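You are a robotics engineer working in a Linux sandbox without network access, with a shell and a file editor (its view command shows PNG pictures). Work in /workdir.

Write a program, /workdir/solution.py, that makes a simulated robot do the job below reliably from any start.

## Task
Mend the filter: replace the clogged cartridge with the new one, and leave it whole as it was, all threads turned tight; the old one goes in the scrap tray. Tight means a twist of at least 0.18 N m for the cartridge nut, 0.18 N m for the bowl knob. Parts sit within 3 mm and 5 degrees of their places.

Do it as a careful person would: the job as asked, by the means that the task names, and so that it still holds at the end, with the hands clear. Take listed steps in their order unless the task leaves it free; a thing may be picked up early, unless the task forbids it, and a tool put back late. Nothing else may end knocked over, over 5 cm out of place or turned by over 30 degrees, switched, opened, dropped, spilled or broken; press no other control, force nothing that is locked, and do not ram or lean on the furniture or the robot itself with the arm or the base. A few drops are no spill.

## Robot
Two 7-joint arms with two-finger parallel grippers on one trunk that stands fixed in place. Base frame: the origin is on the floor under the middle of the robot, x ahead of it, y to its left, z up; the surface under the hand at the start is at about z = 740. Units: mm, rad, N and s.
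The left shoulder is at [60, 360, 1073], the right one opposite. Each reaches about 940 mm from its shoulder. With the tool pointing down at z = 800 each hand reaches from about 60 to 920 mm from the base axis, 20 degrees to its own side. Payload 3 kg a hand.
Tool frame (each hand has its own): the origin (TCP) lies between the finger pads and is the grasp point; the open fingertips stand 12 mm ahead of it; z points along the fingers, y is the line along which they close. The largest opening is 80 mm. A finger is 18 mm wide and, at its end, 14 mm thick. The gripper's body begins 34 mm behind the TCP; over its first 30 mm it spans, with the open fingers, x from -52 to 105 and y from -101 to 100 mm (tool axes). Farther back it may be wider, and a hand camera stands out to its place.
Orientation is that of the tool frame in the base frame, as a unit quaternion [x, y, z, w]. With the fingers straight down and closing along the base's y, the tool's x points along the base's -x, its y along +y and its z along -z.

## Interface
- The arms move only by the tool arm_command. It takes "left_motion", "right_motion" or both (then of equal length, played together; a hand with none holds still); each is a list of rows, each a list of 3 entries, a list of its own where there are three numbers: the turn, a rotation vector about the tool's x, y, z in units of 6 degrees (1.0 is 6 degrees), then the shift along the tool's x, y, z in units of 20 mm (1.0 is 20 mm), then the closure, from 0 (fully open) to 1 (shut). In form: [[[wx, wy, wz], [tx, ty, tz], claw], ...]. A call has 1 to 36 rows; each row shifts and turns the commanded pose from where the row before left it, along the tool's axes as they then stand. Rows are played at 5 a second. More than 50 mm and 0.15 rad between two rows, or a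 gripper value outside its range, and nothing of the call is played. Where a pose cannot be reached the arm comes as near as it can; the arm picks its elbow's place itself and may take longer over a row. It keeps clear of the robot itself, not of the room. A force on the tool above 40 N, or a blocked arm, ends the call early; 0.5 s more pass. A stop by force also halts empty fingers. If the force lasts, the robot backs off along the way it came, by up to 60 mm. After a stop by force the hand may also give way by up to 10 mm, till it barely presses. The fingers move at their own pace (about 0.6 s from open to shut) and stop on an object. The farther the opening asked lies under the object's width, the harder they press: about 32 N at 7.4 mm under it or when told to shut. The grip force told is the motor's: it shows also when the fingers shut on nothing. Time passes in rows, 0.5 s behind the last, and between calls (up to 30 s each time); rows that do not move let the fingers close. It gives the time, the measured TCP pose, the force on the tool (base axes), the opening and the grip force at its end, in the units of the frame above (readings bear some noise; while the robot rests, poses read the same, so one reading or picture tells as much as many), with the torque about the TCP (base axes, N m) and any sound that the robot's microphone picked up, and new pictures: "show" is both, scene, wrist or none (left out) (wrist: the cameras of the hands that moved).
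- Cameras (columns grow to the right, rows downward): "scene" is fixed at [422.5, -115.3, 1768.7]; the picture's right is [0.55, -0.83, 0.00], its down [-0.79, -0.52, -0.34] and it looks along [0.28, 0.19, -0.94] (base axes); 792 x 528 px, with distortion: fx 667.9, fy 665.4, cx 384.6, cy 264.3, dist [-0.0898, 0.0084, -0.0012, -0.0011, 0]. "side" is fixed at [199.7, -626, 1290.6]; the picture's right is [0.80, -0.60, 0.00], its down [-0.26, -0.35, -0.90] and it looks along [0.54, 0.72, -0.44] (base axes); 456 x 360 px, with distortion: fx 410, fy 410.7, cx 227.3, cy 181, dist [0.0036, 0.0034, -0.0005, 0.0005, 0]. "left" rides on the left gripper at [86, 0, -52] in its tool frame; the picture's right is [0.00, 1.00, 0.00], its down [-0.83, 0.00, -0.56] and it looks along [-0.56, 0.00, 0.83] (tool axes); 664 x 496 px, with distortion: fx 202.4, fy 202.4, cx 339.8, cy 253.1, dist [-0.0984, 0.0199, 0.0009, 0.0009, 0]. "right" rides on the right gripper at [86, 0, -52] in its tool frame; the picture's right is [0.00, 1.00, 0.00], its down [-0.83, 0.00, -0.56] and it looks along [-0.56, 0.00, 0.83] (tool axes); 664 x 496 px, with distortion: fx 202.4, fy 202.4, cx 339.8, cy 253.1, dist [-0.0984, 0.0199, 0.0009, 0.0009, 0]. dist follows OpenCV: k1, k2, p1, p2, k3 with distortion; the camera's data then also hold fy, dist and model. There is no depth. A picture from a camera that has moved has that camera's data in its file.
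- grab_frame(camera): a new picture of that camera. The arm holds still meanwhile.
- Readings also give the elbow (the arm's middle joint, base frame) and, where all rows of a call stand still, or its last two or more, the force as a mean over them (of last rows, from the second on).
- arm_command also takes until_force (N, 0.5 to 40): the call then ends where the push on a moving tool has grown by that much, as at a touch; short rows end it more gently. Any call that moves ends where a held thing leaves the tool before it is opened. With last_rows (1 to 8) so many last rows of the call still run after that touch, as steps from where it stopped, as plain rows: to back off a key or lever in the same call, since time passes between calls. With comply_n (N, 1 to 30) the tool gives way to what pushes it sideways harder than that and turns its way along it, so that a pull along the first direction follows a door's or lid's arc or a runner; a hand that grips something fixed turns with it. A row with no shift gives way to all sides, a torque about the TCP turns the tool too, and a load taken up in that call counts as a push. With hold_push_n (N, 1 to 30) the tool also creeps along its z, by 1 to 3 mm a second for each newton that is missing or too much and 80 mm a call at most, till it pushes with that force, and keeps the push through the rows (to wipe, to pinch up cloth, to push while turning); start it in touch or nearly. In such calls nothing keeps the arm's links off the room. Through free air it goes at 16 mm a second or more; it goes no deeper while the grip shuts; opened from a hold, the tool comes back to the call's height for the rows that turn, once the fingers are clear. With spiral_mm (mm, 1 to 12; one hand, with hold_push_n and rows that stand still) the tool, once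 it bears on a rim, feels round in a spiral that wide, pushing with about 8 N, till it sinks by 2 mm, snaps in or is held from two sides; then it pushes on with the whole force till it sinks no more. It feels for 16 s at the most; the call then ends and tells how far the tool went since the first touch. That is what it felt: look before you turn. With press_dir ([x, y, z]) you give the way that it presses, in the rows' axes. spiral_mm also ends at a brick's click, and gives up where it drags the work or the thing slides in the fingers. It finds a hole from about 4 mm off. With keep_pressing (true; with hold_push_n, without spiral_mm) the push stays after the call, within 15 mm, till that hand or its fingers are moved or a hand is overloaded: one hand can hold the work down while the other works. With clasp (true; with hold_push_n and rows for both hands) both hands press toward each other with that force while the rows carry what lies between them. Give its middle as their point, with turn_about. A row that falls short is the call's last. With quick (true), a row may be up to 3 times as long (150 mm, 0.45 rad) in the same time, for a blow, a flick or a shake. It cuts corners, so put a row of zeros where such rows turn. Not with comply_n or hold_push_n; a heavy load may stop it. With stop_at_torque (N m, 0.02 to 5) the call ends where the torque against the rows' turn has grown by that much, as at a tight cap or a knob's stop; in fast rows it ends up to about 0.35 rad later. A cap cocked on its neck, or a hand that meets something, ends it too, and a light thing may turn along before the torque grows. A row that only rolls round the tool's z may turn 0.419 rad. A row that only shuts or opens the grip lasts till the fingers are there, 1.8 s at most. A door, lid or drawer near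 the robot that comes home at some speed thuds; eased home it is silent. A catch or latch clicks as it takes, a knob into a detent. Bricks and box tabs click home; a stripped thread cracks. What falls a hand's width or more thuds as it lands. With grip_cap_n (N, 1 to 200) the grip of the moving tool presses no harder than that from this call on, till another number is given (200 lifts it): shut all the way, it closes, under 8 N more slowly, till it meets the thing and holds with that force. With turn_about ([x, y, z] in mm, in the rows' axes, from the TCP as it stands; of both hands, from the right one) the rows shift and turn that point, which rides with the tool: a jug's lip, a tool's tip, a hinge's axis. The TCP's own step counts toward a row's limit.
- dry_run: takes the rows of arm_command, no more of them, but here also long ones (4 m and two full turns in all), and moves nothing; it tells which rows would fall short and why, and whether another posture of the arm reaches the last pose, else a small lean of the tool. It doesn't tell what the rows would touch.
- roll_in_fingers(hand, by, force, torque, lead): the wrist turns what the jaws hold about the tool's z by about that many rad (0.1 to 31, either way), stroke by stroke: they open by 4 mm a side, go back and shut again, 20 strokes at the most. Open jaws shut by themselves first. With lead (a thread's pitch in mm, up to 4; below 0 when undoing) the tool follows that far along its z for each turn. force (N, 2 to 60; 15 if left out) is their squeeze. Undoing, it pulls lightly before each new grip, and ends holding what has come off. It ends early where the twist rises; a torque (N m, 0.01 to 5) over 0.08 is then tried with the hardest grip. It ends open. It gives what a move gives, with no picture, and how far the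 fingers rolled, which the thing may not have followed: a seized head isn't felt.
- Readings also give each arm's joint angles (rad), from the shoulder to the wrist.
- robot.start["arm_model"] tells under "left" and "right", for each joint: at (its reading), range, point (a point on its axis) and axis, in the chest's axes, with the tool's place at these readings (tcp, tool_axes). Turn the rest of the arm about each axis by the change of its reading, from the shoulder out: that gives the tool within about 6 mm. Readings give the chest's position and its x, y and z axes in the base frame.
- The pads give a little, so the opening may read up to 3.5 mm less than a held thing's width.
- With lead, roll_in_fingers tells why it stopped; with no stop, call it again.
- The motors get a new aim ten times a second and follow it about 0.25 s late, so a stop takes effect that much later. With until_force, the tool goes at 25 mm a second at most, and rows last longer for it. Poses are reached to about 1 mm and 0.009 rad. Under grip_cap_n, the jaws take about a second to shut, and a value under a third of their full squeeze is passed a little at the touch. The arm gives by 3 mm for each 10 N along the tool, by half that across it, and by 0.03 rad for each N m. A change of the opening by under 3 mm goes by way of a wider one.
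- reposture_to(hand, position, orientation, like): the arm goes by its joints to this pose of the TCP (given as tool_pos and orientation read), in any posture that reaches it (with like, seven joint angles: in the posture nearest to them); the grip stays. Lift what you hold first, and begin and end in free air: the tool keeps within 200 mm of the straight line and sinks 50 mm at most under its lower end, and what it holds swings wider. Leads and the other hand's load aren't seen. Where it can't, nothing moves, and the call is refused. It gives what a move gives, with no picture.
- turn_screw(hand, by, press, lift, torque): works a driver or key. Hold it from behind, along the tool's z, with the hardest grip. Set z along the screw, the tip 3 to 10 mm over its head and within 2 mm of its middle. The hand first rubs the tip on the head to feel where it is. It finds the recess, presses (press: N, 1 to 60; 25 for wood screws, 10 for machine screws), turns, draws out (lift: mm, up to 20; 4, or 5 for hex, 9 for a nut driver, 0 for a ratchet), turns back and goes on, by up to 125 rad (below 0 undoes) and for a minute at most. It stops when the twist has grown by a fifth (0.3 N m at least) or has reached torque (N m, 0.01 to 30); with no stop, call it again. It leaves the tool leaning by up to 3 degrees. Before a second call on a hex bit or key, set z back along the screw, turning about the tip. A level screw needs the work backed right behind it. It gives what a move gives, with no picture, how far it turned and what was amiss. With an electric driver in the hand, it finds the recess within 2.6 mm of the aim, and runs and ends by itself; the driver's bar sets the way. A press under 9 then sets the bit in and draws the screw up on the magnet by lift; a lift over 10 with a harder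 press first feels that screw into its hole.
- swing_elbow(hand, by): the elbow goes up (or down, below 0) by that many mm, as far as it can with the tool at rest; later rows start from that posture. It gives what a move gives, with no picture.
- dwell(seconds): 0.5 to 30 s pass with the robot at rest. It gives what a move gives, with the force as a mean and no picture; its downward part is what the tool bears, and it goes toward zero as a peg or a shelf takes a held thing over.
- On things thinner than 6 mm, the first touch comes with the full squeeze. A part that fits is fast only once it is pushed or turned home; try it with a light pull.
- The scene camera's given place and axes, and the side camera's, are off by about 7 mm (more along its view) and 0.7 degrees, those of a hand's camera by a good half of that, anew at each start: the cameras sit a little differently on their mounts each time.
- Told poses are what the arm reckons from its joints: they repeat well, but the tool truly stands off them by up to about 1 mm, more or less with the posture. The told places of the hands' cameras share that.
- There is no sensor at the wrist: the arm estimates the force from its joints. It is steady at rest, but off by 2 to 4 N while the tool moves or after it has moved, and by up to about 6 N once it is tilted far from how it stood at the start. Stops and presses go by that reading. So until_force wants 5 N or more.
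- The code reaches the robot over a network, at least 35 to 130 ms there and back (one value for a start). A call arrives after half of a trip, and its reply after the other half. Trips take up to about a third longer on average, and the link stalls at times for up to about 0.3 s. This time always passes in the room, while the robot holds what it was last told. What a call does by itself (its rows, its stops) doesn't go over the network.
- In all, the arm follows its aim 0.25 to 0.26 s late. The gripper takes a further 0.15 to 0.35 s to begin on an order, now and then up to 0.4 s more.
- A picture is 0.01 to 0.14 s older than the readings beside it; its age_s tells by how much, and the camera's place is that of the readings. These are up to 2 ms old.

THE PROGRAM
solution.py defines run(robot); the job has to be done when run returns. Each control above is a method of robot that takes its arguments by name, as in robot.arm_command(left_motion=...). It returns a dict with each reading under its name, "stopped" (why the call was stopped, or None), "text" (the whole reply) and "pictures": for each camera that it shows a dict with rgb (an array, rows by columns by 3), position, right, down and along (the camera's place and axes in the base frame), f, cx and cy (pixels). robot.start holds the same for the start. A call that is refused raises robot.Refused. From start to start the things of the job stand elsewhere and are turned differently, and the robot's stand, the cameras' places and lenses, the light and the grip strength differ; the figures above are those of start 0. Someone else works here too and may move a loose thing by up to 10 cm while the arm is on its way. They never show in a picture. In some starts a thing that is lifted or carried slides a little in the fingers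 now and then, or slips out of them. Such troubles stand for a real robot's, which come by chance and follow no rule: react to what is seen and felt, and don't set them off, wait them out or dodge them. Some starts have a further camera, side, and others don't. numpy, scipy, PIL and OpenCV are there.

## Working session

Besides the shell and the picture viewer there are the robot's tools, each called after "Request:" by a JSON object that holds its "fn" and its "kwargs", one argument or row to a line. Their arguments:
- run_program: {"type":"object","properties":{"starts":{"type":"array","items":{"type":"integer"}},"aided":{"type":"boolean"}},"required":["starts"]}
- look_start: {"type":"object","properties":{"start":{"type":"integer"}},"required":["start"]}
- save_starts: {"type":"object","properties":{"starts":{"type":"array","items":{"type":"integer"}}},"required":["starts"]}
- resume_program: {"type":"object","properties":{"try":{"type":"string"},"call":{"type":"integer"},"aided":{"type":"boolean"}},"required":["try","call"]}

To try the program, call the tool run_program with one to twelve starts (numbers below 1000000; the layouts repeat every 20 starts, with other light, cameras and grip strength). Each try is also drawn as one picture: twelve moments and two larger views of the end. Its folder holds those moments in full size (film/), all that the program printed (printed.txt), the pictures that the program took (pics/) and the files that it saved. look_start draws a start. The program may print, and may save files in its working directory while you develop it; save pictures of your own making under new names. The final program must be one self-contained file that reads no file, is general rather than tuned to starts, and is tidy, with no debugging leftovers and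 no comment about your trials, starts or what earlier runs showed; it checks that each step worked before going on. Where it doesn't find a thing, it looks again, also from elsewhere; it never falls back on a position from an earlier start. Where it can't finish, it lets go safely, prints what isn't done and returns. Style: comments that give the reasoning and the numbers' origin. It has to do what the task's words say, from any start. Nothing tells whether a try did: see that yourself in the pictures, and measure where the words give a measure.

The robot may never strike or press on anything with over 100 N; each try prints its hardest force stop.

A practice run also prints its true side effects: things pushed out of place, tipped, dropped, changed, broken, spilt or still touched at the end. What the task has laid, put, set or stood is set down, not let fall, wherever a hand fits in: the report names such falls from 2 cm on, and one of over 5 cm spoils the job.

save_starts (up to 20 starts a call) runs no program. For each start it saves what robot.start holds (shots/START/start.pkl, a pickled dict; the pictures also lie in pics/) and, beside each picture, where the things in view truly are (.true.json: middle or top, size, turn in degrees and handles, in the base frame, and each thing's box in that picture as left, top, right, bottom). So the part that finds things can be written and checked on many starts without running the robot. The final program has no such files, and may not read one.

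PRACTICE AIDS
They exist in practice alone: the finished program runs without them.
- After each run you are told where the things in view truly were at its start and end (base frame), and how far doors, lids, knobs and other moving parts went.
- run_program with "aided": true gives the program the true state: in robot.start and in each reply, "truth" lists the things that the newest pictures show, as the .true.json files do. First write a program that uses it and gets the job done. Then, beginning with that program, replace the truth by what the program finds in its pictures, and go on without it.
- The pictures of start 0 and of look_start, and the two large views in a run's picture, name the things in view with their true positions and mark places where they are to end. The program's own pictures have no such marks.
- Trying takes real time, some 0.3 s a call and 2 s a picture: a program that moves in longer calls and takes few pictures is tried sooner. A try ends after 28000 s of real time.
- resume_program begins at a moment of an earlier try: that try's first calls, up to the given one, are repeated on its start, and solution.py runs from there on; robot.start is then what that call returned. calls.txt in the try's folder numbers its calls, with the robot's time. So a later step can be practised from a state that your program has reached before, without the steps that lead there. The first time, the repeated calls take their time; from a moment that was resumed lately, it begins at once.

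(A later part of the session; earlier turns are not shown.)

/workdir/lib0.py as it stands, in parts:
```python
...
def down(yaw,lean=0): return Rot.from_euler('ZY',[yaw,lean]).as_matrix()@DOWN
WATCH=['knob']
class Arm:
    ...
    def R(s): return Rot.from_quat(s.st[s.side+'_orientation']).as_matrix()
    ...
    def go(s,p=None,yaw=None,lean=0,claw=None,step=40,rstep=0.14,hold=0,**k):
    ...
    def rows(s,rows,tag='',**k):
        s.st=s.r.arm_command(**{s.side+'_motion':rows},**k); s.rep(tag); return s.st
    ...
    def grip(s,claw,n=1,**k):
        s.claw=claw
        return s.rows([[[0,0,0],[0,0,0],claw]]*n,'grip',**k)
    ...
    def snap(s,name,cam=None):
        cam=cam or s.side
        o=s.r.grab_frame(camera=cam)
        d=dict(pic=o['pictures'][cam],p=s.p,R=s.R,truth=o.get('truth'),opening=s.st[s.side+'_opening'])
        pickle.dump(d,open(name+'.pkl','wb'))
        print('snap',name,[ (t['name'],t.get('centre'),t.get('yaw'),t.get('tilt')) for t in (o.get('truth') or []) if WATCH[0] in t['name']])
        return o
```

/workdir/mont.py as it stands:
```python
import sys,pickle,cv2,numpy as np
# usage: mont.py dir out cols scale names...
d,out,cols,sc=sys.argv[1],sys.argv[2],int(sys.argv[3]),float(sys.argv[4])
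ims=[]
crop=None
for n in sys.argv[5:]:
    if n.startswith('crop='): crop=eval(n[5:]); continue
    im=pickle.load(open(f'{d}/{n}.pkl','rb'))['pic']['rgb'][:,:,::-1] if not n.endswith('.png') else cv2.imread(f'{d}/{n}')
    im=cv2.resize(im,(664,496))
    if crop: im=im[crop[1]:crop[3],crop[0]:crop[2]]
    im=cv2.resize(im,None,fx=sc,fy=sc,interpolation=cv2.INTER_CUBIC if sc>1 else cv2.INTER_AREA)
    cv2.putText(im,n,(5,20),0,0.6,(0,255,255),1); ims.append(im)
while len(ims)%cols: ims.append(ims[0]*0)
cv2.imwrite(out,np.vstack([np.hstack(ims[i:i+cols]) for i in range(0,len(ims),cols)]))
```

```bash
cd /workdir; grep -v "\] grip: \|go\[700.0, 20.0, 88[0-9].[0-9]\].*open 4" runs/009_start0/printed.txt | cut -c1-260 | head -90
```

```text
[863.5] go[700.2, 20.1, 905.7]: p [699.3, 19.7, 907.4] rpy [-0.004, -0.004, 0.006] F [0.1, 0.7, -0.3] M [0.12, 0.07, -0.05] open 32.9 32.3 q7 0.557 
[864.4] go[703.0, 20.0, 903.0]: p [702.6, 19.8, 903.2] rpy [0.004, 0.006, -0.002] F [-5.5, -0.1, 5.5] M [-0.09, 0.16, -0.04] open 32.8 32.0 q7 0.555 
[866.6] go[703.0, 20.0, 885.0]: p [703.6, 19.9, 902.1] rpy [0.002, 0.002, -0.002] F [-0.2, 0.6, -0.5] M [0.09, -0.03, -0.1] open 32.8 31.7 q7 0.557 STOP
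      > stopped in row 7 (right hand): the force on the tool changed by as much as was asked
[873.4] spiral: p [701.3, 20.1, 899.0] rpy [0.008, -0.004, -0.0] F [0.6, 0.8, 1.3] M [0.06, -0.01, -0.08] open 32.8 31.6 q7 0.557 STOP
      > the right tool went since the first touch: [-2.6, -0.2, -2.6] | stopped in row 2 (right hand): it sank and bears again, or is held from two sides; the commanded pose is now the measured one
snap x [('bowl knob', [700.0, 20.0, 885.0], 81.0, 0)]
[874.4] go[701.3, 20.1, 909.0]: p [701.6, 20.0, 912.4] rpy [0.006, 0.0, 0.0] F [-0.6, 0.0, 0.8] M [0.23, -0.1, -0.23] open 32.8 31.1 q7 0.557 
[875.5] go[698.5, 22.0, 903.0]: p [699.8, 20.8, 904.2] rpy [-0.006, -0.008, -0.002] F [3.4, -1.8, 6.9] M [0.08, -0.14, -0.07] open 32.8 31.5 q7 0.567 
[876.8] go[698.5, 22.0, 885.0]: p [700.7, 19.9, 901.1] rpy [-0.006, -0.006, -0.002] F [5.7, -1.8, -2.3] M [0.23, -0.19, -0.11] open 32.8 32.0 q7 0.565 STOP
      > stopped in row 4 (right hand): the force on the tool changed by as much as was asked
[894.0] spiral: p [700.7, 20.0, 900.7] rpy [-0.01, -0.012, -0.078] F [-6.7, -2.8, 7.3] M [0.23, -0.09, -0.06] open 32.8 31.6 q7 0.639 
      > the right tool went since the first touch: [0.0, 0.0, -0.4]
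snap x [('bowl knob', [700.0, 20.0, 885.0], 77.0, 0)]
[895.9] go[700.7, 20.0, 910.7]: p [701.9, 20.7, 904.3] rpy [-0.002, 0.002, -0.0] F [-0.7, -0.2, 0.9] M [0.0, 0.06, -0.07] open 32.8 31.7 q7 0.559 
[897.5] go[700.0, 20.0, 903.0]: p [699.8, 20.4, 905.2] rpy [-0.002, 0.002, -0.0] F [0.2, 0.5, -0.6] M [-0.02, 0.07, -0.13] open 32.8 31.6 q7 0.56 
[899.3] go[700.0, 20.0, 885.0]: p [700.7, 20.0, 901.2] rpy [-0.002, 0.0, 0.0] F [0.8, 0.8, 0.7] M [-0.07, 0.0, -0.1] open 32.8 31.7 q7 0.56 STOP
      > stopped in row 6 (right hand): the force on the tool changed by as much as was asked
[904.6] spiral: p [700.7, 20.0, 901.2] rpy [0.0, 0.0, 0.0] F [-0.3, 1.2, 2.0] M [0.0, -0.08, -0.11] open 32.8 31.4 q7 0.56 STOP
      > the right tool went since the first touch: [0.0, 0.0, 0.0] | stopped in row 2 (right hand): it sank and bears again, or is held from two sides; the commanded pose is now the measured one
snap x [('bowl knob', [700.0, 20.0, 885.0], 81.0, 0)]
snap x [('bowl knob', [700.0, 20.0, 885.0], 81.0, 0)]
[907.5] go[700.0, 20.0, 892.0]: p [700.4, 20.3, 891.9] rpy [0.0, 0.0, 0.0] F [1.4, 1.7, 0.3] M [0.03, 0.09, -0.03] open 47.7 0.1 q7 0.56 
[924.7] roll{'by': 3, 'force': 25, 'lead': 1}: p [699.9, 20.5, 891.1] rpy [0.0, 0.0, -0.911] F [0.3, 0.4, 0.3] M [0.0, -0.03, -0.17] open 51.0 0.0 q7 1.405 
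      > fingers rolled: 3.002 | strokes: 2
snap x [('bowl knob', [700.0, 20.0, 884.0], -91.0, 0)]
[931.7] go[700.0, 20.0, 891.1]: p [700.2, 20.9, 891.3] rpy [0.002, -0.0, -2.877] F [0.0, -0.8, -0.6] M [0.35, -0.08, -0.16] open 47.9 0.1 q7 -2.616 
[937.2] stroke: p [700.1, 20.5, 890.4] rpy [0.0, 0.0, -1.096] F [1.2, 1.8, 0.8] M [-0.02, -0.01, -0.15] open 32.8 31.4 q7 1.569 
snap x [('bowl knob', [700.0, 20.0, 884.0], 11.0, 0)]
[945.8] go[700.0, 20.0, 891.3]: p [700.9, 20.0, 891.3] rpy [-0.002, 0.0, -2.877] F [0.7, 1.4, 0.0] M [0.1, 0.07, -0.23] open 47.7 0.0 q7 -2.621 
[951.4] stroke: p [699.8, 20.6, 890.4] rpy [0.001, 0.003, -1.098] F [-0.4, -0.3, 1.0] M [-0.03, -0.23, -0.09] open 32.9 32.0 q7 1.571 
snap x [('bowl knob', [700.0, 20.0, 883.0], 113.0, 0)]
[960.0] go[700.0, 20.0, 890.4]: p [700.3, 20.3, 890.7] rpy [0.003, -0.006, -2.879] F [-1.0, 1.2, -0.5] M [-0.09, -0.1, -0.17] open 47.9 0.0 q7 -2.62 
[965.4] stroke: p [700.0, 20.4, 890.2] rpy [0.0, 0.0, -1.106] F [3.1, 1.2, 0.9] M [0.08, 0.03, -0.15] open 32.9 32.6 q7 1.583 
snap x [('bowl knob', [700.0, 20.0, 882.0], -145.0, 0)]
[973.9] go[700.0, 20.0, 891.6]: p [700.6, 20.3, 891.2] rpy [0.002, 0.002, -2.875] F [-0.3, 0.8, -0.3] M [0.04, -0.15, -0.16] open 47.9 0.0 q7 -2.618 
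[980.1] stroke: p [700.1, 20.5, 890.4] rpy [0.002, 0.001, -1.094] F [0.5, 1.8, -0.9] M [0.06, -0.05, -0.07] open 32.8 31.8 q7 1.567 
snap x [('bowl knob', [700.0, 20.0, 882.0], -43.0, 0)]
[989.3] go[700.0, 20.0, 890.6]: p [700.6, 20.3, 890.9] rpy [0.004, -0.001, -2.883] F [0.3, 0.0, -1.3] M [0.16, 0.08, -0.16] open 47.7 0.1 q7 -2.615 
[994.7] stroke: p [700.2, 20.5, 890.1] rpy [0.0, 0.0, -1.114] F [-1.7, -0.3, 0.8] M [0.06, 0.07, -0.09] open 32.8 31.8 q7 1.581 
snap x [('bowl knob', [700.0, 20.0, 881.0], 59.0, 0)]
[1003.2] go[700.0, 20.0, 890.8]: p [700.8, 20.4, 891.3] rpy [0.004, -0.003, -2.879] F [-1.2, 0.3, 1.0] M [0.11, -0.22, -0.16] open 47.7 0.1 q7 -2.62 
[1008.7] stroke: p [699.8, 20.4, 889.9] rpy [-0.001, 0.002, -1.101] F [-1.1, 1.5, -0.5] M [0.1, -0.07, -0.21] open 32.9 32.3 q7 1.581 
snap x [('bowl knob', [700.0, 20.0, 880.0], 161.0, 0)]
[1017.3] go[700.0, 20.0, 890.9]: p [701.1, 20.1, 891.2] rpy [0.004, 0.003, -2.881] F [0.1, -0.4, -0.7] M [-0.06, -0.03, -0.11] open 47.9 0.0 q7 -2.609 
[1022.7] stroke: p [699.8, 20.6, 890.2] rpy [0.001, -0.002, -1.106] F [-2.8, 1.5, 0.3] M [-0.04, -0.18, -0.21] open 32.8 32.2 q7 1.581 
snap x [('bowl knob', [700.0, 20.0, 879.0], -97.0, 0)]
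[1031.4] go[700.0, 20.0, 890.2]: p [700.4, 20.8, 890.7] rpy [0.003, -0.006, -2.877] F [0.6, 0.2, 0.6] M [0.18, 0.06, -0.17] open 47.7 0.0 q7 -2.62 
[1036.5] stroke: p [699.8, 20.1, 890.6] rpy [-0.0, 0.002, -0.249] F [-0.4, -0.5, 1.2] M [0.33, 0.02, -0.4] open 32.8 31.9 q7 0.792 STOP
      > stopped in row 14 (right hand): the torque grew by the amount asked; the commanded pose is now the measured one
snap x [('bowl knob', [700.0, 20.0, 879.0], 48.0, 0)]
[1043.3] tq0.1: p [700.1, 20.0, 884.5] rpy [-0.002, 0.001, 0.988] F [-1.2, -1.3, 0.4] M [0.38, 0.21, -0.2] open 32.9 32.0 q7 -0.353 STOP
      > stopped in row 2 (right hand): the torque grew by the amount asked; the commanded pose is now the measured one
snap x [('bowl knob', [700.0, 20.0, 879.0], 48.0, 0)]
[1049.0] tq0.15: p [700.0, 19.7, 885.8] rpy [0.001, 0.002, 0.99] F [-0.4, 0.3, -0.7] M [0.16, 0.28, -0.49] open 32.9 31.7 q7 -0.353 STOP
      > stopped in row 3 (right hand): the torque grew by the amount asked; the commanded pose is now the measured one
snap x [('bowl knob', [700.0, 20.0, 879.0], 48.0, 0)]
[1054.1] tq0.2: p [700.2, 19.8, 885.0] rpy [0.001, 0.002, 0.99] F [-0.1, -0.1, -0.3] M [-0.09, -0.15, -0.47] open 32.8 31.6 q7 -0.354 STOP
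      > stopped in row 3 (right hand): the torque grew by the amount asked; the commanded pose is now the measured one
snap x [('bowl knob', [700.0, 20.0, 879.0], 48.0, 0)]
[1059.0] tq0.25: p [700.2, 19.8, 885.0] rpy [0.0, 0.0, 0.985] F [-1.2, 0.4, 0.5] M [0.03, 0.18, -0.22] open 32.8 32.1 q7 -0.349 STOP
      > stopped in row 3 (right hand): the torque grew by the amount asked; the commanded pose is now the measured one
snap x [('bowl knob', [700.0, 20.0, 879.0], 47.0, 0)]
[1064.1] tq0.3: p [700.2, 19.7, 885.1] rpy [0.0, 0.0, 0.993] F [0.6, 2.0, -0.5] M [-0.04, -0.12, -0.34] open 32.8 31.6 q7 -0.358 STOP
      > stopped in row 3 (right hand): the torque grew by the amount asked; the commanded pose is now the measured one
snap x [('bowl knob', [700.0, 20.0, 879.0], 48.0, 0)]
[1069.0] tq0.35: p [700.2, 19.7, 885.1] rpy [0.0, 0.0, 0.963] F [-1.0, 0.1, 1.3] M [0.09, -0.2, -0.14] open 32.8 32.1 q7 -0.33 STOP
      > stopped in row 4 (right hand): the torque grew by the amount asked; the commanded pose is now the measured one
snap x [('bowl knob', [700.0, 20.0, 879.0], 47.0, 0)]
[1074.5] tq0.4: p [700.1, 19.7, 885.2] rpy [0.0, 0.0, 0.974] F [-0.8, -0.4, 0.8] M [0.26, 0.23, -0.17] open 32.8 32.3 q7 -0.34 STOP
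      > stopped in row 3 (right hand): the torque grew by the amount asked; the commanded pose is now the measured one
snap x [('bowl knob', [700.0, 20.0, 879.0], 47.0, 0)]
[1080.5] tq0.5: p [700.3, 20.0, 885.2] rpy [0.0, 0.0, 0.938] F [-0.1, 0.0, 0.0] M [0.12, -0.07, -0.29] open 32.8 32.1 q7 -0.305 STOP
      > stopped in row 4 (right hand): the torque grew by the amount asked; the commanded pose is now the measured one
snap x [('bowl knob', [700.0, 20.0, 879.0], 46.0, 0)]
[1088.3] tq0.6: p [700.4, 20.1, 885.3] rpy [0.0, 0.0, 0.88] F [-1.8, 0.6, 0.7] M [0.13, -0.17, 0.22] open 32.8 32.3 q7 -0.255 STOP
      > stopped in row 8 (right hand): the torque grew by the amount asked; the commanded pose is now the measured one
snap x [('bowl knob', [700.0, 20.0, 879.0], 44.0, 0)]
[1101.9] tq0.7: p [700.3, 19.9, 885.2] rpy [-0.0, -0.002, 0.415] F [-0.1, 0.3, 0.1] M [-0.09, -0.01, 0.53] open 32.9 31.8 q7 0.176 
snap x [('bowl knob', [700.0, 20.0, 879.0], 37.0, 0)]
[1114.2] tq0.85: p [699.8, 19.9, 884.3] rpy [0.0, 0.002, 0.415] F [0.6, -0.7, 0.1] M [0.18, 0.05, 0.5] open 33.0 32.0 q7 0.176 
snap x [('bowl knob', [700.0, 20.0, 879.0], 35.0, 0)]
[1127.7] tq1.0: p [700.0, 19.9, 885.2] rpy [0.001, 0.004, 0.417] F [0.0, 0.9, 0.2] M [-0.08, 0.01, 0.37] open 32.8 31.4 q7 0.175 
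snap x [('bowl knob', [700.0, 20.0, 879.0], 33.0, 0)]
[1139.3] tq1.3: p [700.1, 20.0, 885.2] rpy [0.0, -0.008, 0.411] F [1.8, 1.2, 0.1] M [0.01, 0.17, 0.36] open 32.8 32.3 q7 0.18 
snap x [('bowl knob', [700.0, 20.0, 879.0], 31.0, 0)]
```

```bash
cd /workdir; cat > e2.py <<'E'
def run(robot):
    a=Arm(robot,'right'); l=Arm(robot,'left')
    X,Y=700,20
    WATCH[0]='nut'
    for lean,z in ((0,843.6),(0.5,841.5)):
        a.go([X,Y,846],1.6,lean,claw=0.35)
        a.go([X,Y,z],1.6,lean,claw=0.35,until_force=6)
        a.grip(1,3)
        for i in range(10):
            ax=a.R.T@np.array([0,0,-1.])
            a.rows([[(ax*0.06/math.radians(6)).tolist(),[0,0,0],1]]+[[[0,0,0],[0,0,0],1]]*2,'tw')
        a.snap(f'x{lean}')
        a.grip(0.35,3)
E
cat lib0.py e2.py > solution.py
```

```text
(no output)
```

Request:
{"fn": "resume_program", "kwargs": {
  "try": "007_start0",
  "call": 165,
  "aided": true
}}

```text
start 0: the program ran to its end; ended at 823 s after 30 calls; force stops 0; side effects: none; picture: runs/010_start0/film.png
truly, at the start (base frame, mm): new cartridge middle [702.0, 300.0, 766.0], turned 88.0 degrees; filter bowl middle [700.0, 20.0, 818.0], turned -90.0 degrees; cartridge nut middle [700.0, 20.0, 830.0], turned -90.0 degrees; bowl knob middle [700.0, 20.0, 879.0], turned -90.0 degrees; clogged cartridge middle [700.0, 20.0, 796.0], turned -90.0 degrees; scrap tray top [705.0, -260.0, 744.0], turned -90.0 degrees; scrap tray middle [705.0, -260.0, 757.0], turned -90.0 degrees; filter leaflet middle [957.0, -31.0, 873.0], turned -80.0 degrees
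truly, at the end (base frame, mm): new cartridge middle [701.0, 21.0, 796.0], turned 54.0 degrees; filter bowl middle [541.0, -29.0, 788.0], turned -90.0 degrees; cartridge nut middle [700.0, 20.0, 830.0], turned -115.0 degrees; bowl knob middle [540.0, -180.0, 753.0], turned 87.0 degrees; clogged cartridge middle [707.0, -259.0, 770.0], turned -130.0 degrees; scrap tray top [705.0, -260.0, 744.0], turned -90.0 degrees; filter leaflet middle [957.0, -31.0, 873.0], turned -80.0 degrees; scrap tray middle [705.0, -260.0, 757.0], turned -90.0 degrees
 [700.2, 20.0, 843.8] rpy [-0.0, -0.004, 1.002] F [2.9, 2.1, -1.0] M [-0.06, 0.11, -0.19] open 28.1 33.0 q7 -0.37 
snap x0 [('cartridge nut', [700.0, 20.0, 830.0], -115.0, 0)]
[803.4] grip: p [699.6, 20.7, 843.9] rpy [0.001, -0.003, 0.999] F [0.1, 0.5, -0.4] M [0.15, -0.02, -0.07] open 52.1 0.1 q7 -0.368 
[805.2] go[700.0, 20.0, 846.0]: p [700.4, 19.9, 847.0] rpy [-0.005, 0.497, 1.597] F [0.5, 0.6, 0.7] M [-0.07, -0.13, -0.07] open 52.1 0.0 q7 -0.85 
[806.1] go[700.0, 20.0, 841.5]: p [700.1, 19.6, 841.3] rpy [0.003, 0.502, 1.601] F [-0.8, -0.7, 0.2] M [0.06, -0.12, 0.08] open 52.1 0.0 q7 -0.859 
[808.0] grip: p [700.3, 19.8, 842.3] rpy [0.002, 0.505, 1.596] F [-1.4, -2.9, 4.8] M [0.17, 0.06, 0.02] open 28.4 31.7 q7 -0.857 
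[809.2] tw: p [700.3, 20.1, 842.4] rpy [0.001, 0.503, 1.54] F [4.5, 2.1, 1.1] M [0.03, 0.08, -0.12] open 28.3 32.4 q7 -0.853 
[810.1] tw: p [700.3, 20.1, 842.3] rpy [-0.0, 0.5, 1.536] F [4.0, 1.7, 2.4] M [0.04, -0.03, 0.03] open 28.1 32.1 q7 -0.846 
      > right hand out of reach, approached as far as the arm can: row 1 (row 1: the arm is stretched; short by 1.0 mm and 0.052 rad)
[811.3] tw: p [700.2, 19.9, 842.3] rpy [-0.007, 0.499, 1.517] F [15.5, 8.5, 0.0] M [0.11, -0.14, -0.08] open 28.1 32.3 q7 -0.85 
[812.6] tw: p [700.1, 19.5, 842.4] rpy [-0.011, 0.496, 1.486] F [20.7, 11.7, -0.3] M [0.0, -0.02, -0.21] open 28.1 31.7 q7 -0.843 
[813.8] tw: p [700.0, 18.5, 842.3] rpy [-0.014, 0.496, 1.474] F [23.3, 10.5, -0.9] M [-0.05, -0.27, -0.32] open 28.0 32.0 q7 -0.834 
[815.0] tw: p [699.4, 17.6, 842.5] rpy [-0.02, 0.496, 1.452] F [26.8, 11.2, -1.3] M [0.08, -0.21, -0.21] open 27.9 32.2 q7 -0.815 
[815.9] tw: p [699.4, 17.4, 842.5] rpy [-0.017, 0.488, 1.444] F [30.0, 13.0, -0.7] M [0.05, -0.13, -0.14] open 27.9 32.3 q7 -0.808 
      > right hand out of reach, approached as far as the arm can: row 1 (row 1: the arm is stretched; short by 0.0 mm and 0.052 rad)
[817.1] tw: p [699.2, 15.5, 843.1] rpy [-0.019, 0.493, 1.432] F [27.8, 9.7, -0.2] M [-0.02, -0.06, -0.18] open 27.7 32.5 q7 -0.799 
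[818.4] tw: p [699.1, 15.2, 843.1] rpy [-0.019, 0.489, 1.414] F [31.3, 12.6, -0.2] M [-0.16, -0.11, -0.04] open 27.7 32.1 q7 -0.789 
[819.6] tw: p [698.9, 14.3, 843.3] rpy [-0.026, 0.488, 1.398] F [31.9, 13.0, -0.4] M [-0.22, -0.05, -0.02] open 27.7 32.1 q7 -0.777 
snap x0.5 [('cartridge nut', [700.0, 20.0, 830.0], -115.0, 0)]
[822.5] grip: p [699.0, 14.2, 843.3] rpy [-0.027, 0.484, 1.398] F [-0.4, 1.2, -0.5] M [-0.29, 0.01, -0.03] open 51.7 0.1 q7 -0.777
```

```bash
cd /workdir; cat runs/010_start0/printed.txt | cut -c1-260 | head -12;  python3 mont.py runs/010_start0 v/a.png 2 3 'crop=(200,200,480,430)' x0 x0.5
```

```text
[786.1] go[700.0, 20.0, 846.0]: p [700.4, 19.6, 845.8] rpy [0.001, -0.001, 1.605] F [-1.3, 0.8, -0.3] M [0.01, -0.13, -0.17] open 51.7 0.1 q7 -0.927 
[787.0] go[700.0, 20.0, 843.6]: p [699.8, 20.5, 844.0] rpy [0.001, -0.001, 1.602] F [-0.9, 1.3, -0.1] M [-0.03, -0.15, -0.02] open 51.7 0.1 q7 -0.925 
[789.1] grip: p [700.1, 20.5, 844.1] rpy [-0.0, -0.003, 1.593] F [-0.5, 1.0, 0.3] M [-0.15, 0.11, -0.17] open 28.0 32.3 q7 -0.916 
[790.3] tw: p [700.1, 20.1, 844.0] rpy [0.001, -0.001, 1.537] F [-0.2, 0.2, -1.2] M [0.08, -0.28, -0.24] open 27.7 32.2 q7 -0.864 
[791.6] tw: p [700.1, 20.6, 844.0] rpy [0.001, -0.001, 1.489] F [1.5, 0.9, -0.6] M [-0.01, 0.01, 0.13] open 27.7 31.7 q7 -0.819 
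[792.8] tw: p [700.1, 20.7, 844.0] rpy [0.0, -0.003, 1.428] F [0.6, -0.3, -0.6] M [0.13, -0.23, 0.31] open 27.7 32.3 q7 -0.763 
[794.1] tw: p [700.2, 20.8, 844.0] rpy [0.0, -0.003, 1.367] F [0.3, -1.5, -0.2] M [0.26, 0.15, 0.29] open 27.7 32.0 q7 -0.707 
[795.3] tw: p [700.2, 20.8, 844.0] rpy [0.002, -0.001, 1.307] F [1.3, 0.5, -0.2] M [0.1, 0.15, 0.11] open 28.0 31.9 q7 -0.651 
[796.6] tw: p [700.2, 20.9, 844.0] rpy [-0.001, -0.002, 1.25] F [0.9, -0.6, 1.1] M [0.21, 0.22, 0.19] open 28.1 31.6 q7 -0.599 
[797.8] tw: p [700.2, 20.6, 844.0] rpy [-0.001, -0.002, 1.181] F [1.4, -0.9, -1.4] M [0.26, -0.04, -0.12] open 28.4 31.8 q7 -0.536 
[799.1] tw: p [700.3, 20.8, 844.0] rpy [-0.001, -0.002, 1.12] F [1.8, 0.8, -0.2] M [0.18, 0.21, -0.14] open 28.4 32.6 q7 -0.48 
[800.3] tw: p [700.5, 20.6, 844.0] rpy [-0.001, -0.002, 1.059] F [0.6, 1.3, 0.1] M [0.03, 0.13, 0.0] open 28.3 31.8 q7 -0.424 
```

View /workdir/v/a.png

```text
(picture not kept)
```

```bash
cd /workdir; ls; cat > t2.py <<'E'
import pickle,json,glob,cv2,numpy as np
def project(pic,P):
    d=P-pic['position']; z=d@pic['along']; x=d@pic['right']/z; y=d@pic['down']/z
    k1,k2,p1,p2,k3=pic['dist']; r=x*x+y*y; g=1+r*(k1+r*(k2+r*k3))
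    return np.stack([pic['f']*(x*g+2*p1*x*y+p2*(r+2*x*x))+pic['cx'],pic['fy']*(y*g+p1*(r+2*y*y)+2*p2*x*y)+pic['cy']],-1)
ims=[]
for s in range(20):
    st=pickle.load(open(f'shots/{s}/start.pkl','rb'))
    th={}
    for f in glob.glob(f'shots/{s}/pics/*.true.json'):
        for t in json.load(open(f))['things']: th[t['name']]=t
    X,Y,_=th['bowl knob']['centre']
    xs=np.arange(450,-450,-3.);ys=np.arange(660,-540,-3.)
    P=np.stack(np.broadcast_arrays(X+xs[:,None],Y+ys[None],740.),-1)
    pic=st['pictures']['scene']; uv=project(pic,P).astype('f4')
    im=cv2.remap(pic['rgb'][:,:,::-1],uv[...,0],uv[...,1],1)
    for x in range(-400,401,100):
        for y in range(-500,601,100): cv2.circle(im,(int((660-y)/3),int((450-x)/3)),1,(0,255,0),-1)
    cv2.putText(im,str(s),(5,25),0,0.8,(0,255,255),2); ims.append(im)
cv2.imwrite('v/a.png',np.vstack([np.hstack(ims[i:i+5]) for i in range(0,20,5)]))
E
python3 t2.py; cat > e2.py <<'E'
import time
def run(robot):
    a=Arm(robot,'right'); l=Arm(robot,'left')
    def rows(arm,ws):
        p0,R0=arm.p,arm.R; y0=arm.yaw; l0=0; out=[]
        for p,y,le in ws:
            p=np.array(p,float); n=max(1,math.ceil(abs(y-y0)/0.8))
            for i in range(1,n+1):
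                R=down(y0+(y-y0)*i/n,l0+(le-l0)*i/n)
                out.append([(Rot.from_matrix(R0.T@R).as_rotvec()/math.radians(6)).tolist(),(R0.T@(p-p0)/n/20).tolist(),0]); R0=R
            p0,y0,l0=p,y,le
        return out
    T=0.66
    first=True
    for c in ((400,150),(455,135),(550,0),(649,87),(750,-80),(820,229)):
        az=math.atan2(c[1]-360,c[0]-60); res=[]
        for d in (-3.5,-3.14,-2.8,-2.4,-2.0,-1.6,1.2,1.6,1.9):
            t=time.time()
            o=robot.dry_run(left_motion=rows(l,[([*c,950],az+d,T),([*c,780],az+d,T)]))
            if first: print(o,time.time()-t); first=False
            print(c,d,o['text'].replace('\n',' | ')[:210])
    o=a.grip(1,5)
E
cat lib0.py e2.py > solution.py
```

```text
e1.py
e2.py
lib0.py
mont.py
pics
runs
shots
solution.py
start0
t0.py
t1.py
v
```

View /workdir/v/a.png

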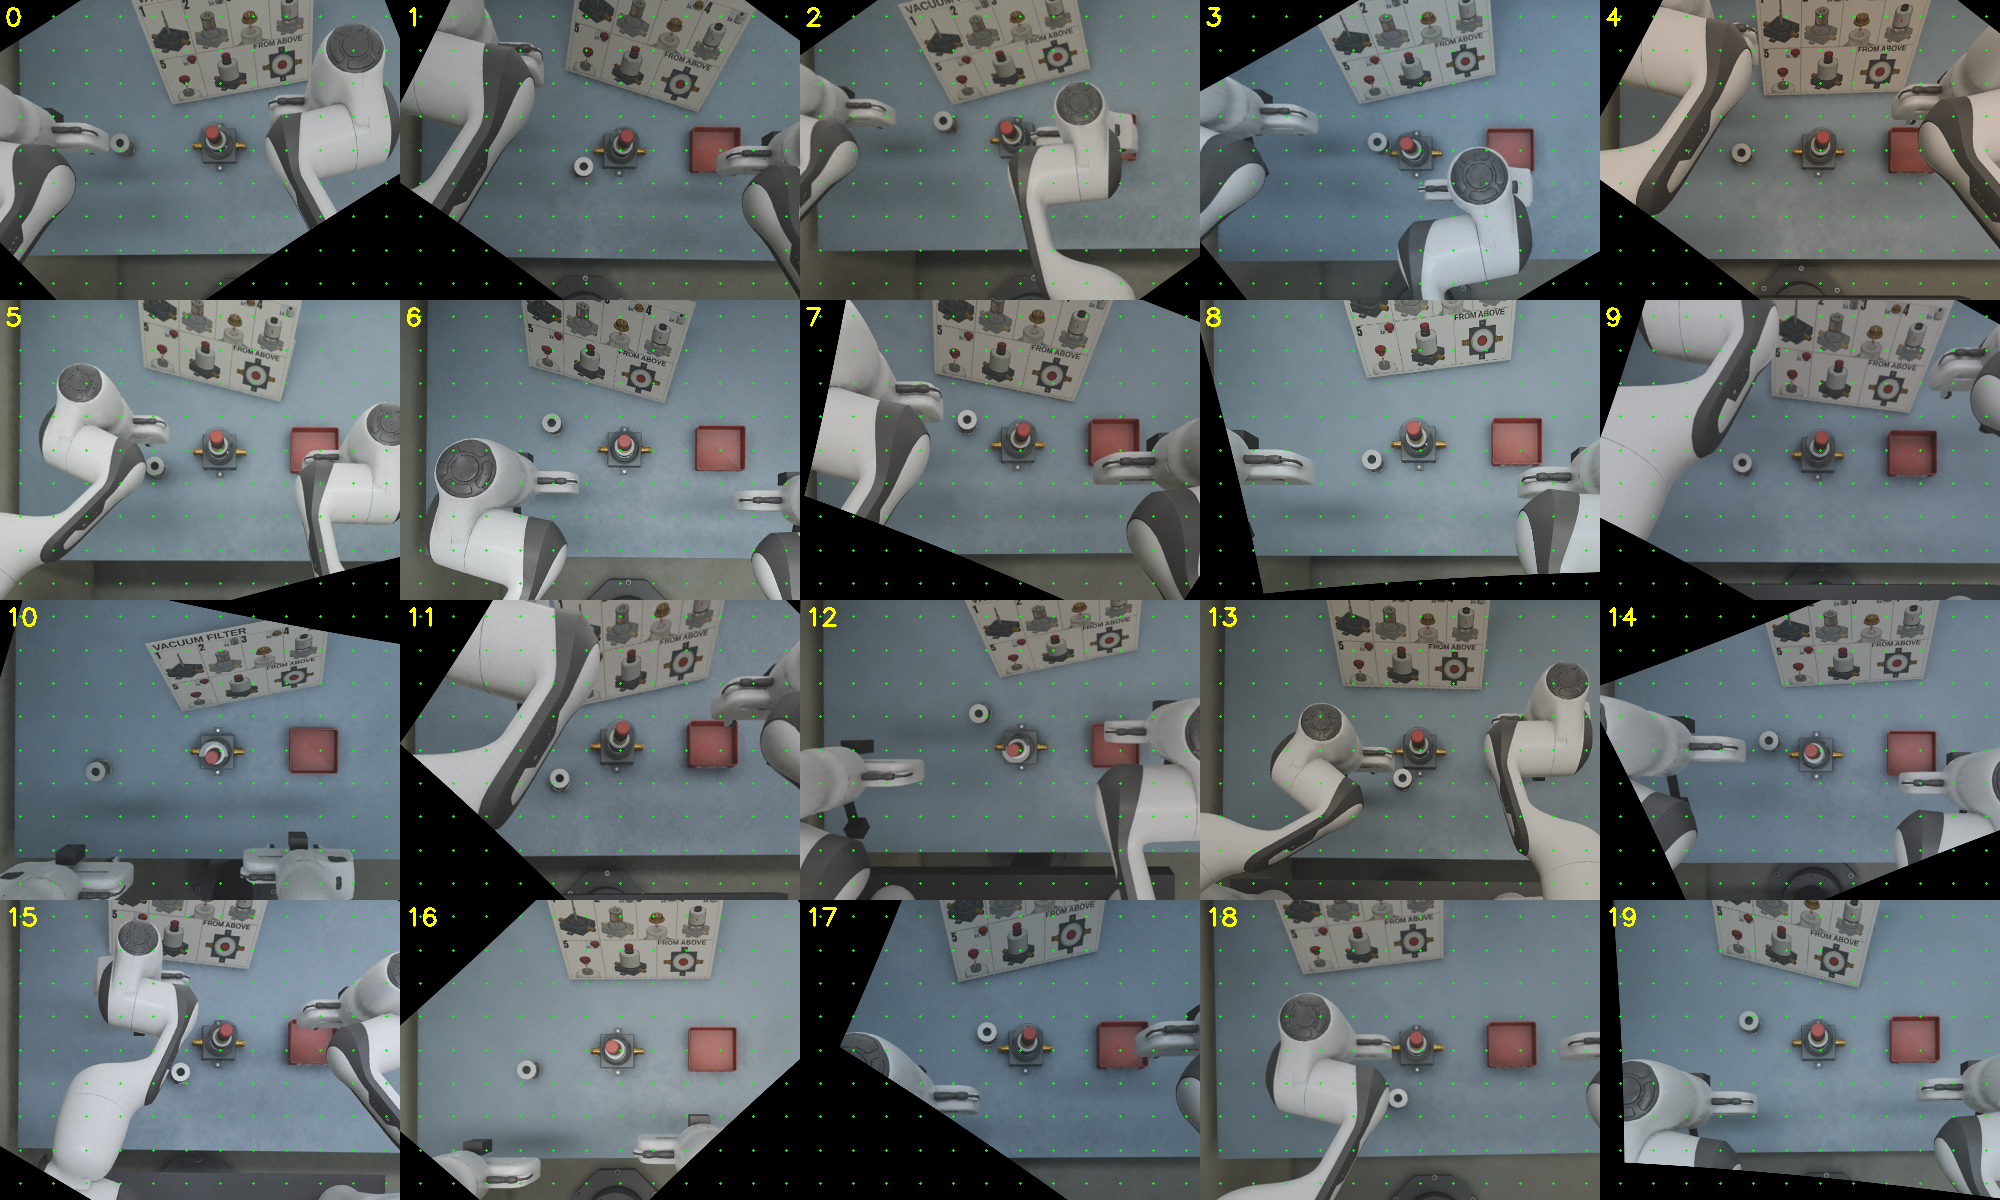

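Request:
{"fn": "run_program", "kwargs": {
  "starts": [0],
  "aided": true
}}

```text
start 0: the program ran to its end; ended at 10 s after 55 calls; force stops 0; side effects: none; picture: runs/011_start0/film.png
truly, at the start (base frame, mm): new cartridge middle [702.0, 300.0, 766.0], turned 88.0 degrees; filter bowl middle [700.0, 20.0, 818.0], turned -90.0 degrees; cartridge nut middle [700.0, 20.0, 830.0], turned -90.0 degrees; bowl knob middle [700.0, 20.0, 879.0], turned -90.0 degrees; clogged cartridge middle [700.0, 20.0, 796.0], turned -90.0 degrees; scrap tray top [705.0, -260.0, 744.0], turned -90.0 degrees; scrap tray middle [705.0, -260.0, 757.0], turned -90.0 degrees; filter leaflet middle [957.0, -31.0, 873.0], turned -80.0 degrees
truly, at the end (base frame, mm): new cartridge middle [702.0, 300.0, 766.0], turned 88.0 degrees; filter bowl middle [700.0, 20.0, 818.0], turned -90.0 degrees; cartridge nut middle [700.0, 20.0, 830.0], turned -90.0 degrees; bowl knob middle [700.0, 20.0, 879.0], turned -90.0 degrees; clogged cartridge middle [700.0, 20.0, 796.0], turned -90.0 degrees; scrap tray top [705.0, -260.0, 744.0], turned -90.0 degrees; scrap tray middle [705.0, -260.0, 757.0], turned -90.0 degrees; filter leaflet middle [957.0, -31.0, 873.0], turned -80.0 degrees
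 135) 1.6 every row is in reach
(455, 135) 1.9 every row is in reach
(550, 0) -3.5 every row is in reach
(550, 0) -3.14 every row is in reach
(550, 0) -2.8 every row is in reach
(550, 0) -2.4 every row is in reach
(550, 0) -2.0 every row is in reach
(550, 0) -1.6 every row is in reach
(550, 0) 1.2 every row is in reach
(550, 0) 1.6 every row is in reach
(550, 0) 1.9 every row is in reach
(649, 87) -3.5 every row is in reach
(649, 87) -3.14 every row is in reach
(649, 87) -2.8 every row is in reach
(649, 87) -2.4 every row is in reach
(649, 87) -2.0 every row is in reach
(649, 87) -1.6 every row is in reach
(649, 87) 1.2 every row is in reach
(649, 87) 1.6 every row is in reach
(649, 87) 1.9 every row is in reach
(750, -80) -3.5 every row is in reach
(750, -80) -3.14 every row is in reach
(750, -80) -2.8 every row is in reach
(750, -80) -2.4 left hand would fall short: row 4, 5 (row 4: the arm would meet the other arm; short by 103.0 mm and 0.768 rad; another posture of the arm reaches the last pose)
(750, -80) -2.0 left hand would fall short: row 3, 4, 5 (row 3: the arm would meet the other arm; short by 10.0 mm and 0.07 rad; another posture of the arm reaches the last pose)
(750, -80) -1.6 left hand would fall short: row 3, 4 (row 3: the arm would meet the other arm; short by 97.0 mm and 0.541 rad; no clear posture reaches the last pose from here; it does with the tool turned by [-0.227, -0.349, 
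(750, -80) 1.2 left hand would fall short: row 1, 2 (row 1: the arm is stretched; short by 105.0 mm and 0.244 rad; no clear posture reaches the last pose from here)
(750, -80) 1.6 left hand would fall short: row 2, 3 (row 2: the arm is stretched; short by 42.0 mm and 0.122 rad; no clear posture reaches the last pose from here; it does with the tool turned by [-0.209, -0.349, 0.314] rad a
(750, -80) 1.9 every row is in reach
(820, 229) -3.5 every row is in reach
(820, 229) -3.14 every row is in reach
(820, 229) -2.8 every row is in reach
(820, 229) -2.4 every row is in reach
(820, 229) -2.0 every row is in reach
(820, 229) -1.6 every row is in reach
(820, 229) 1.2 left hand would fall short: row 2, 3 (row 2: the arm is stretched; short by 39.0 mm and 0.175 rad; no clear posture reaches the last pose from here; it does with the tool turned by [-0.209, -0.349, 0.314] rad a
(820, 229) 1.6 every row is in reach
(820, 229) 1.9 every row is in reach
[9.8] grip: p [656.6, -226.9, 1072.3] rpy [0.0, 0.0, 0.0] F [0.5, 0.5, 0.5] M [0.05, -0.09, -0.05] open 0.0 24.3 q7 0.23
```

```bash
cd /workdir; head -19 runs/011_start0/printed.txt | cut -c1-200; cat > vis0.py <<'E'
import pickle,cv2,numpy as np
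def project(pic,P):
    d=P-pic['position']; z=d@pic['along']; x=d@pic['right']/z; y=d@pic['down']/z
    k1,k2,p1,p2,k3=pic['dist']; r=x*x+y*y; g=1+r*(k1+r*(k2+r*k3))
    return np.stack([pic['f']*(x*g+2*p1*x*y+p2*(r+2*x*x))+pic['cx'],pic['fy']*(y*g+p1*(r+2*y*y)+2*p2*x*y)+pic['cy']],-1)
A=np.linspace(0,2*np.pi,60,endpoint=False)
def draw(f,c,rings,box,sc=4):
    pic=pickle.load(open(f,'rb'))['pic']
    im=cv2.resize(pic['rgb'][box[1]:box[3],box[0]:box[2],::-1],None,fx=sc,fy=sc,interpolation=cv2.INTER_CUBIC)
    im=(255*(im/255.)**0.7).astype('u1')
    for r,h in rings:
        uv=project(pic,np.stack([c[0]+r*np.cos(A),c[1]+r*np.sin(A),A*0+c[2]+h],-1))
        for u in (uv-box[:2]+.5)*sc-.5: cv2.circle(im,tuple(np.round(u).astype(int)),1,(0,255,0),-1)
    return im
B=np.array([260,190,420,390])
ims=[draw('runs/002_start0/c0.pkl',(700,20,866),[(17,26),(17,14),(10,0),(19,0),(19,-18)],B),
draw('runs/002_start0/d0.pkl',(700,20,866),[(17,26),(17,14),(10,0)],B),
draw('runs/004_start0/g5.pkl',(541,-29,740),[(19,96),(19,78),(3.5,96),(42.5,0),(42.5,72)],B-[0,40,0,40]),
draw('runs/005_start0/f2.pkl',(480,170,740),[(20,0),(20,3),(14.5,16),(5,16)],B),
draw('runs/005_start0/g1.pkl',(700,20,770),[(27.5,52),(27.5,48),(12,52),(3,107),(27.5,0)],B),
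draw('runs/007_start0/a0.pkl',(702,300,740),[(27.5,52),(12,52),(27.5,0)],B)]
cv2.imwrite('v/a.png',np.vstack([np.hstack(ims[:3]),np.hstack(ims[3:])]))
E
python3 vis0.py
```

```text
{'stopped': None, 'text': 'every row is in reach', 'every row is in reach': '', 'truth': [{'name': 'new cartridge', 'centre': [702.0, 300.0, 766.0], 'size': [55.0, 55.0, 52.0], 'yaw': 88.0, 'tilt': 0,
(400, 150) -3.5 every row is in reach
(400, 150) -3.14 every row is in reach
(400, 150) -2.8 every row is in reach
(400, 150) -2.4 every row is in reach
(400, 150) -2.0 every row is in reach
(400, 150) -1.6 every row is in reach
(400, 150) 1.2 every row is in reach
(400, 150) 1.6 every row is in reach
(400, 150) 1.9 every row is in reach
(455, 135) -3.5 every row is in reach
(455, 135) -3.14 every row is in reach
(455, 135) -2.8 every row is in reach
(455, 135) -2.4 every row is in reach
(455, 135) -2.0 every row is in reach
(455, 135) -1.6 every row is in reach
(455, 135) 1.2 every row is in reach
(455, 135) 1.6 every row is in reach
(455, 135) 1.9 every row is in reach
```

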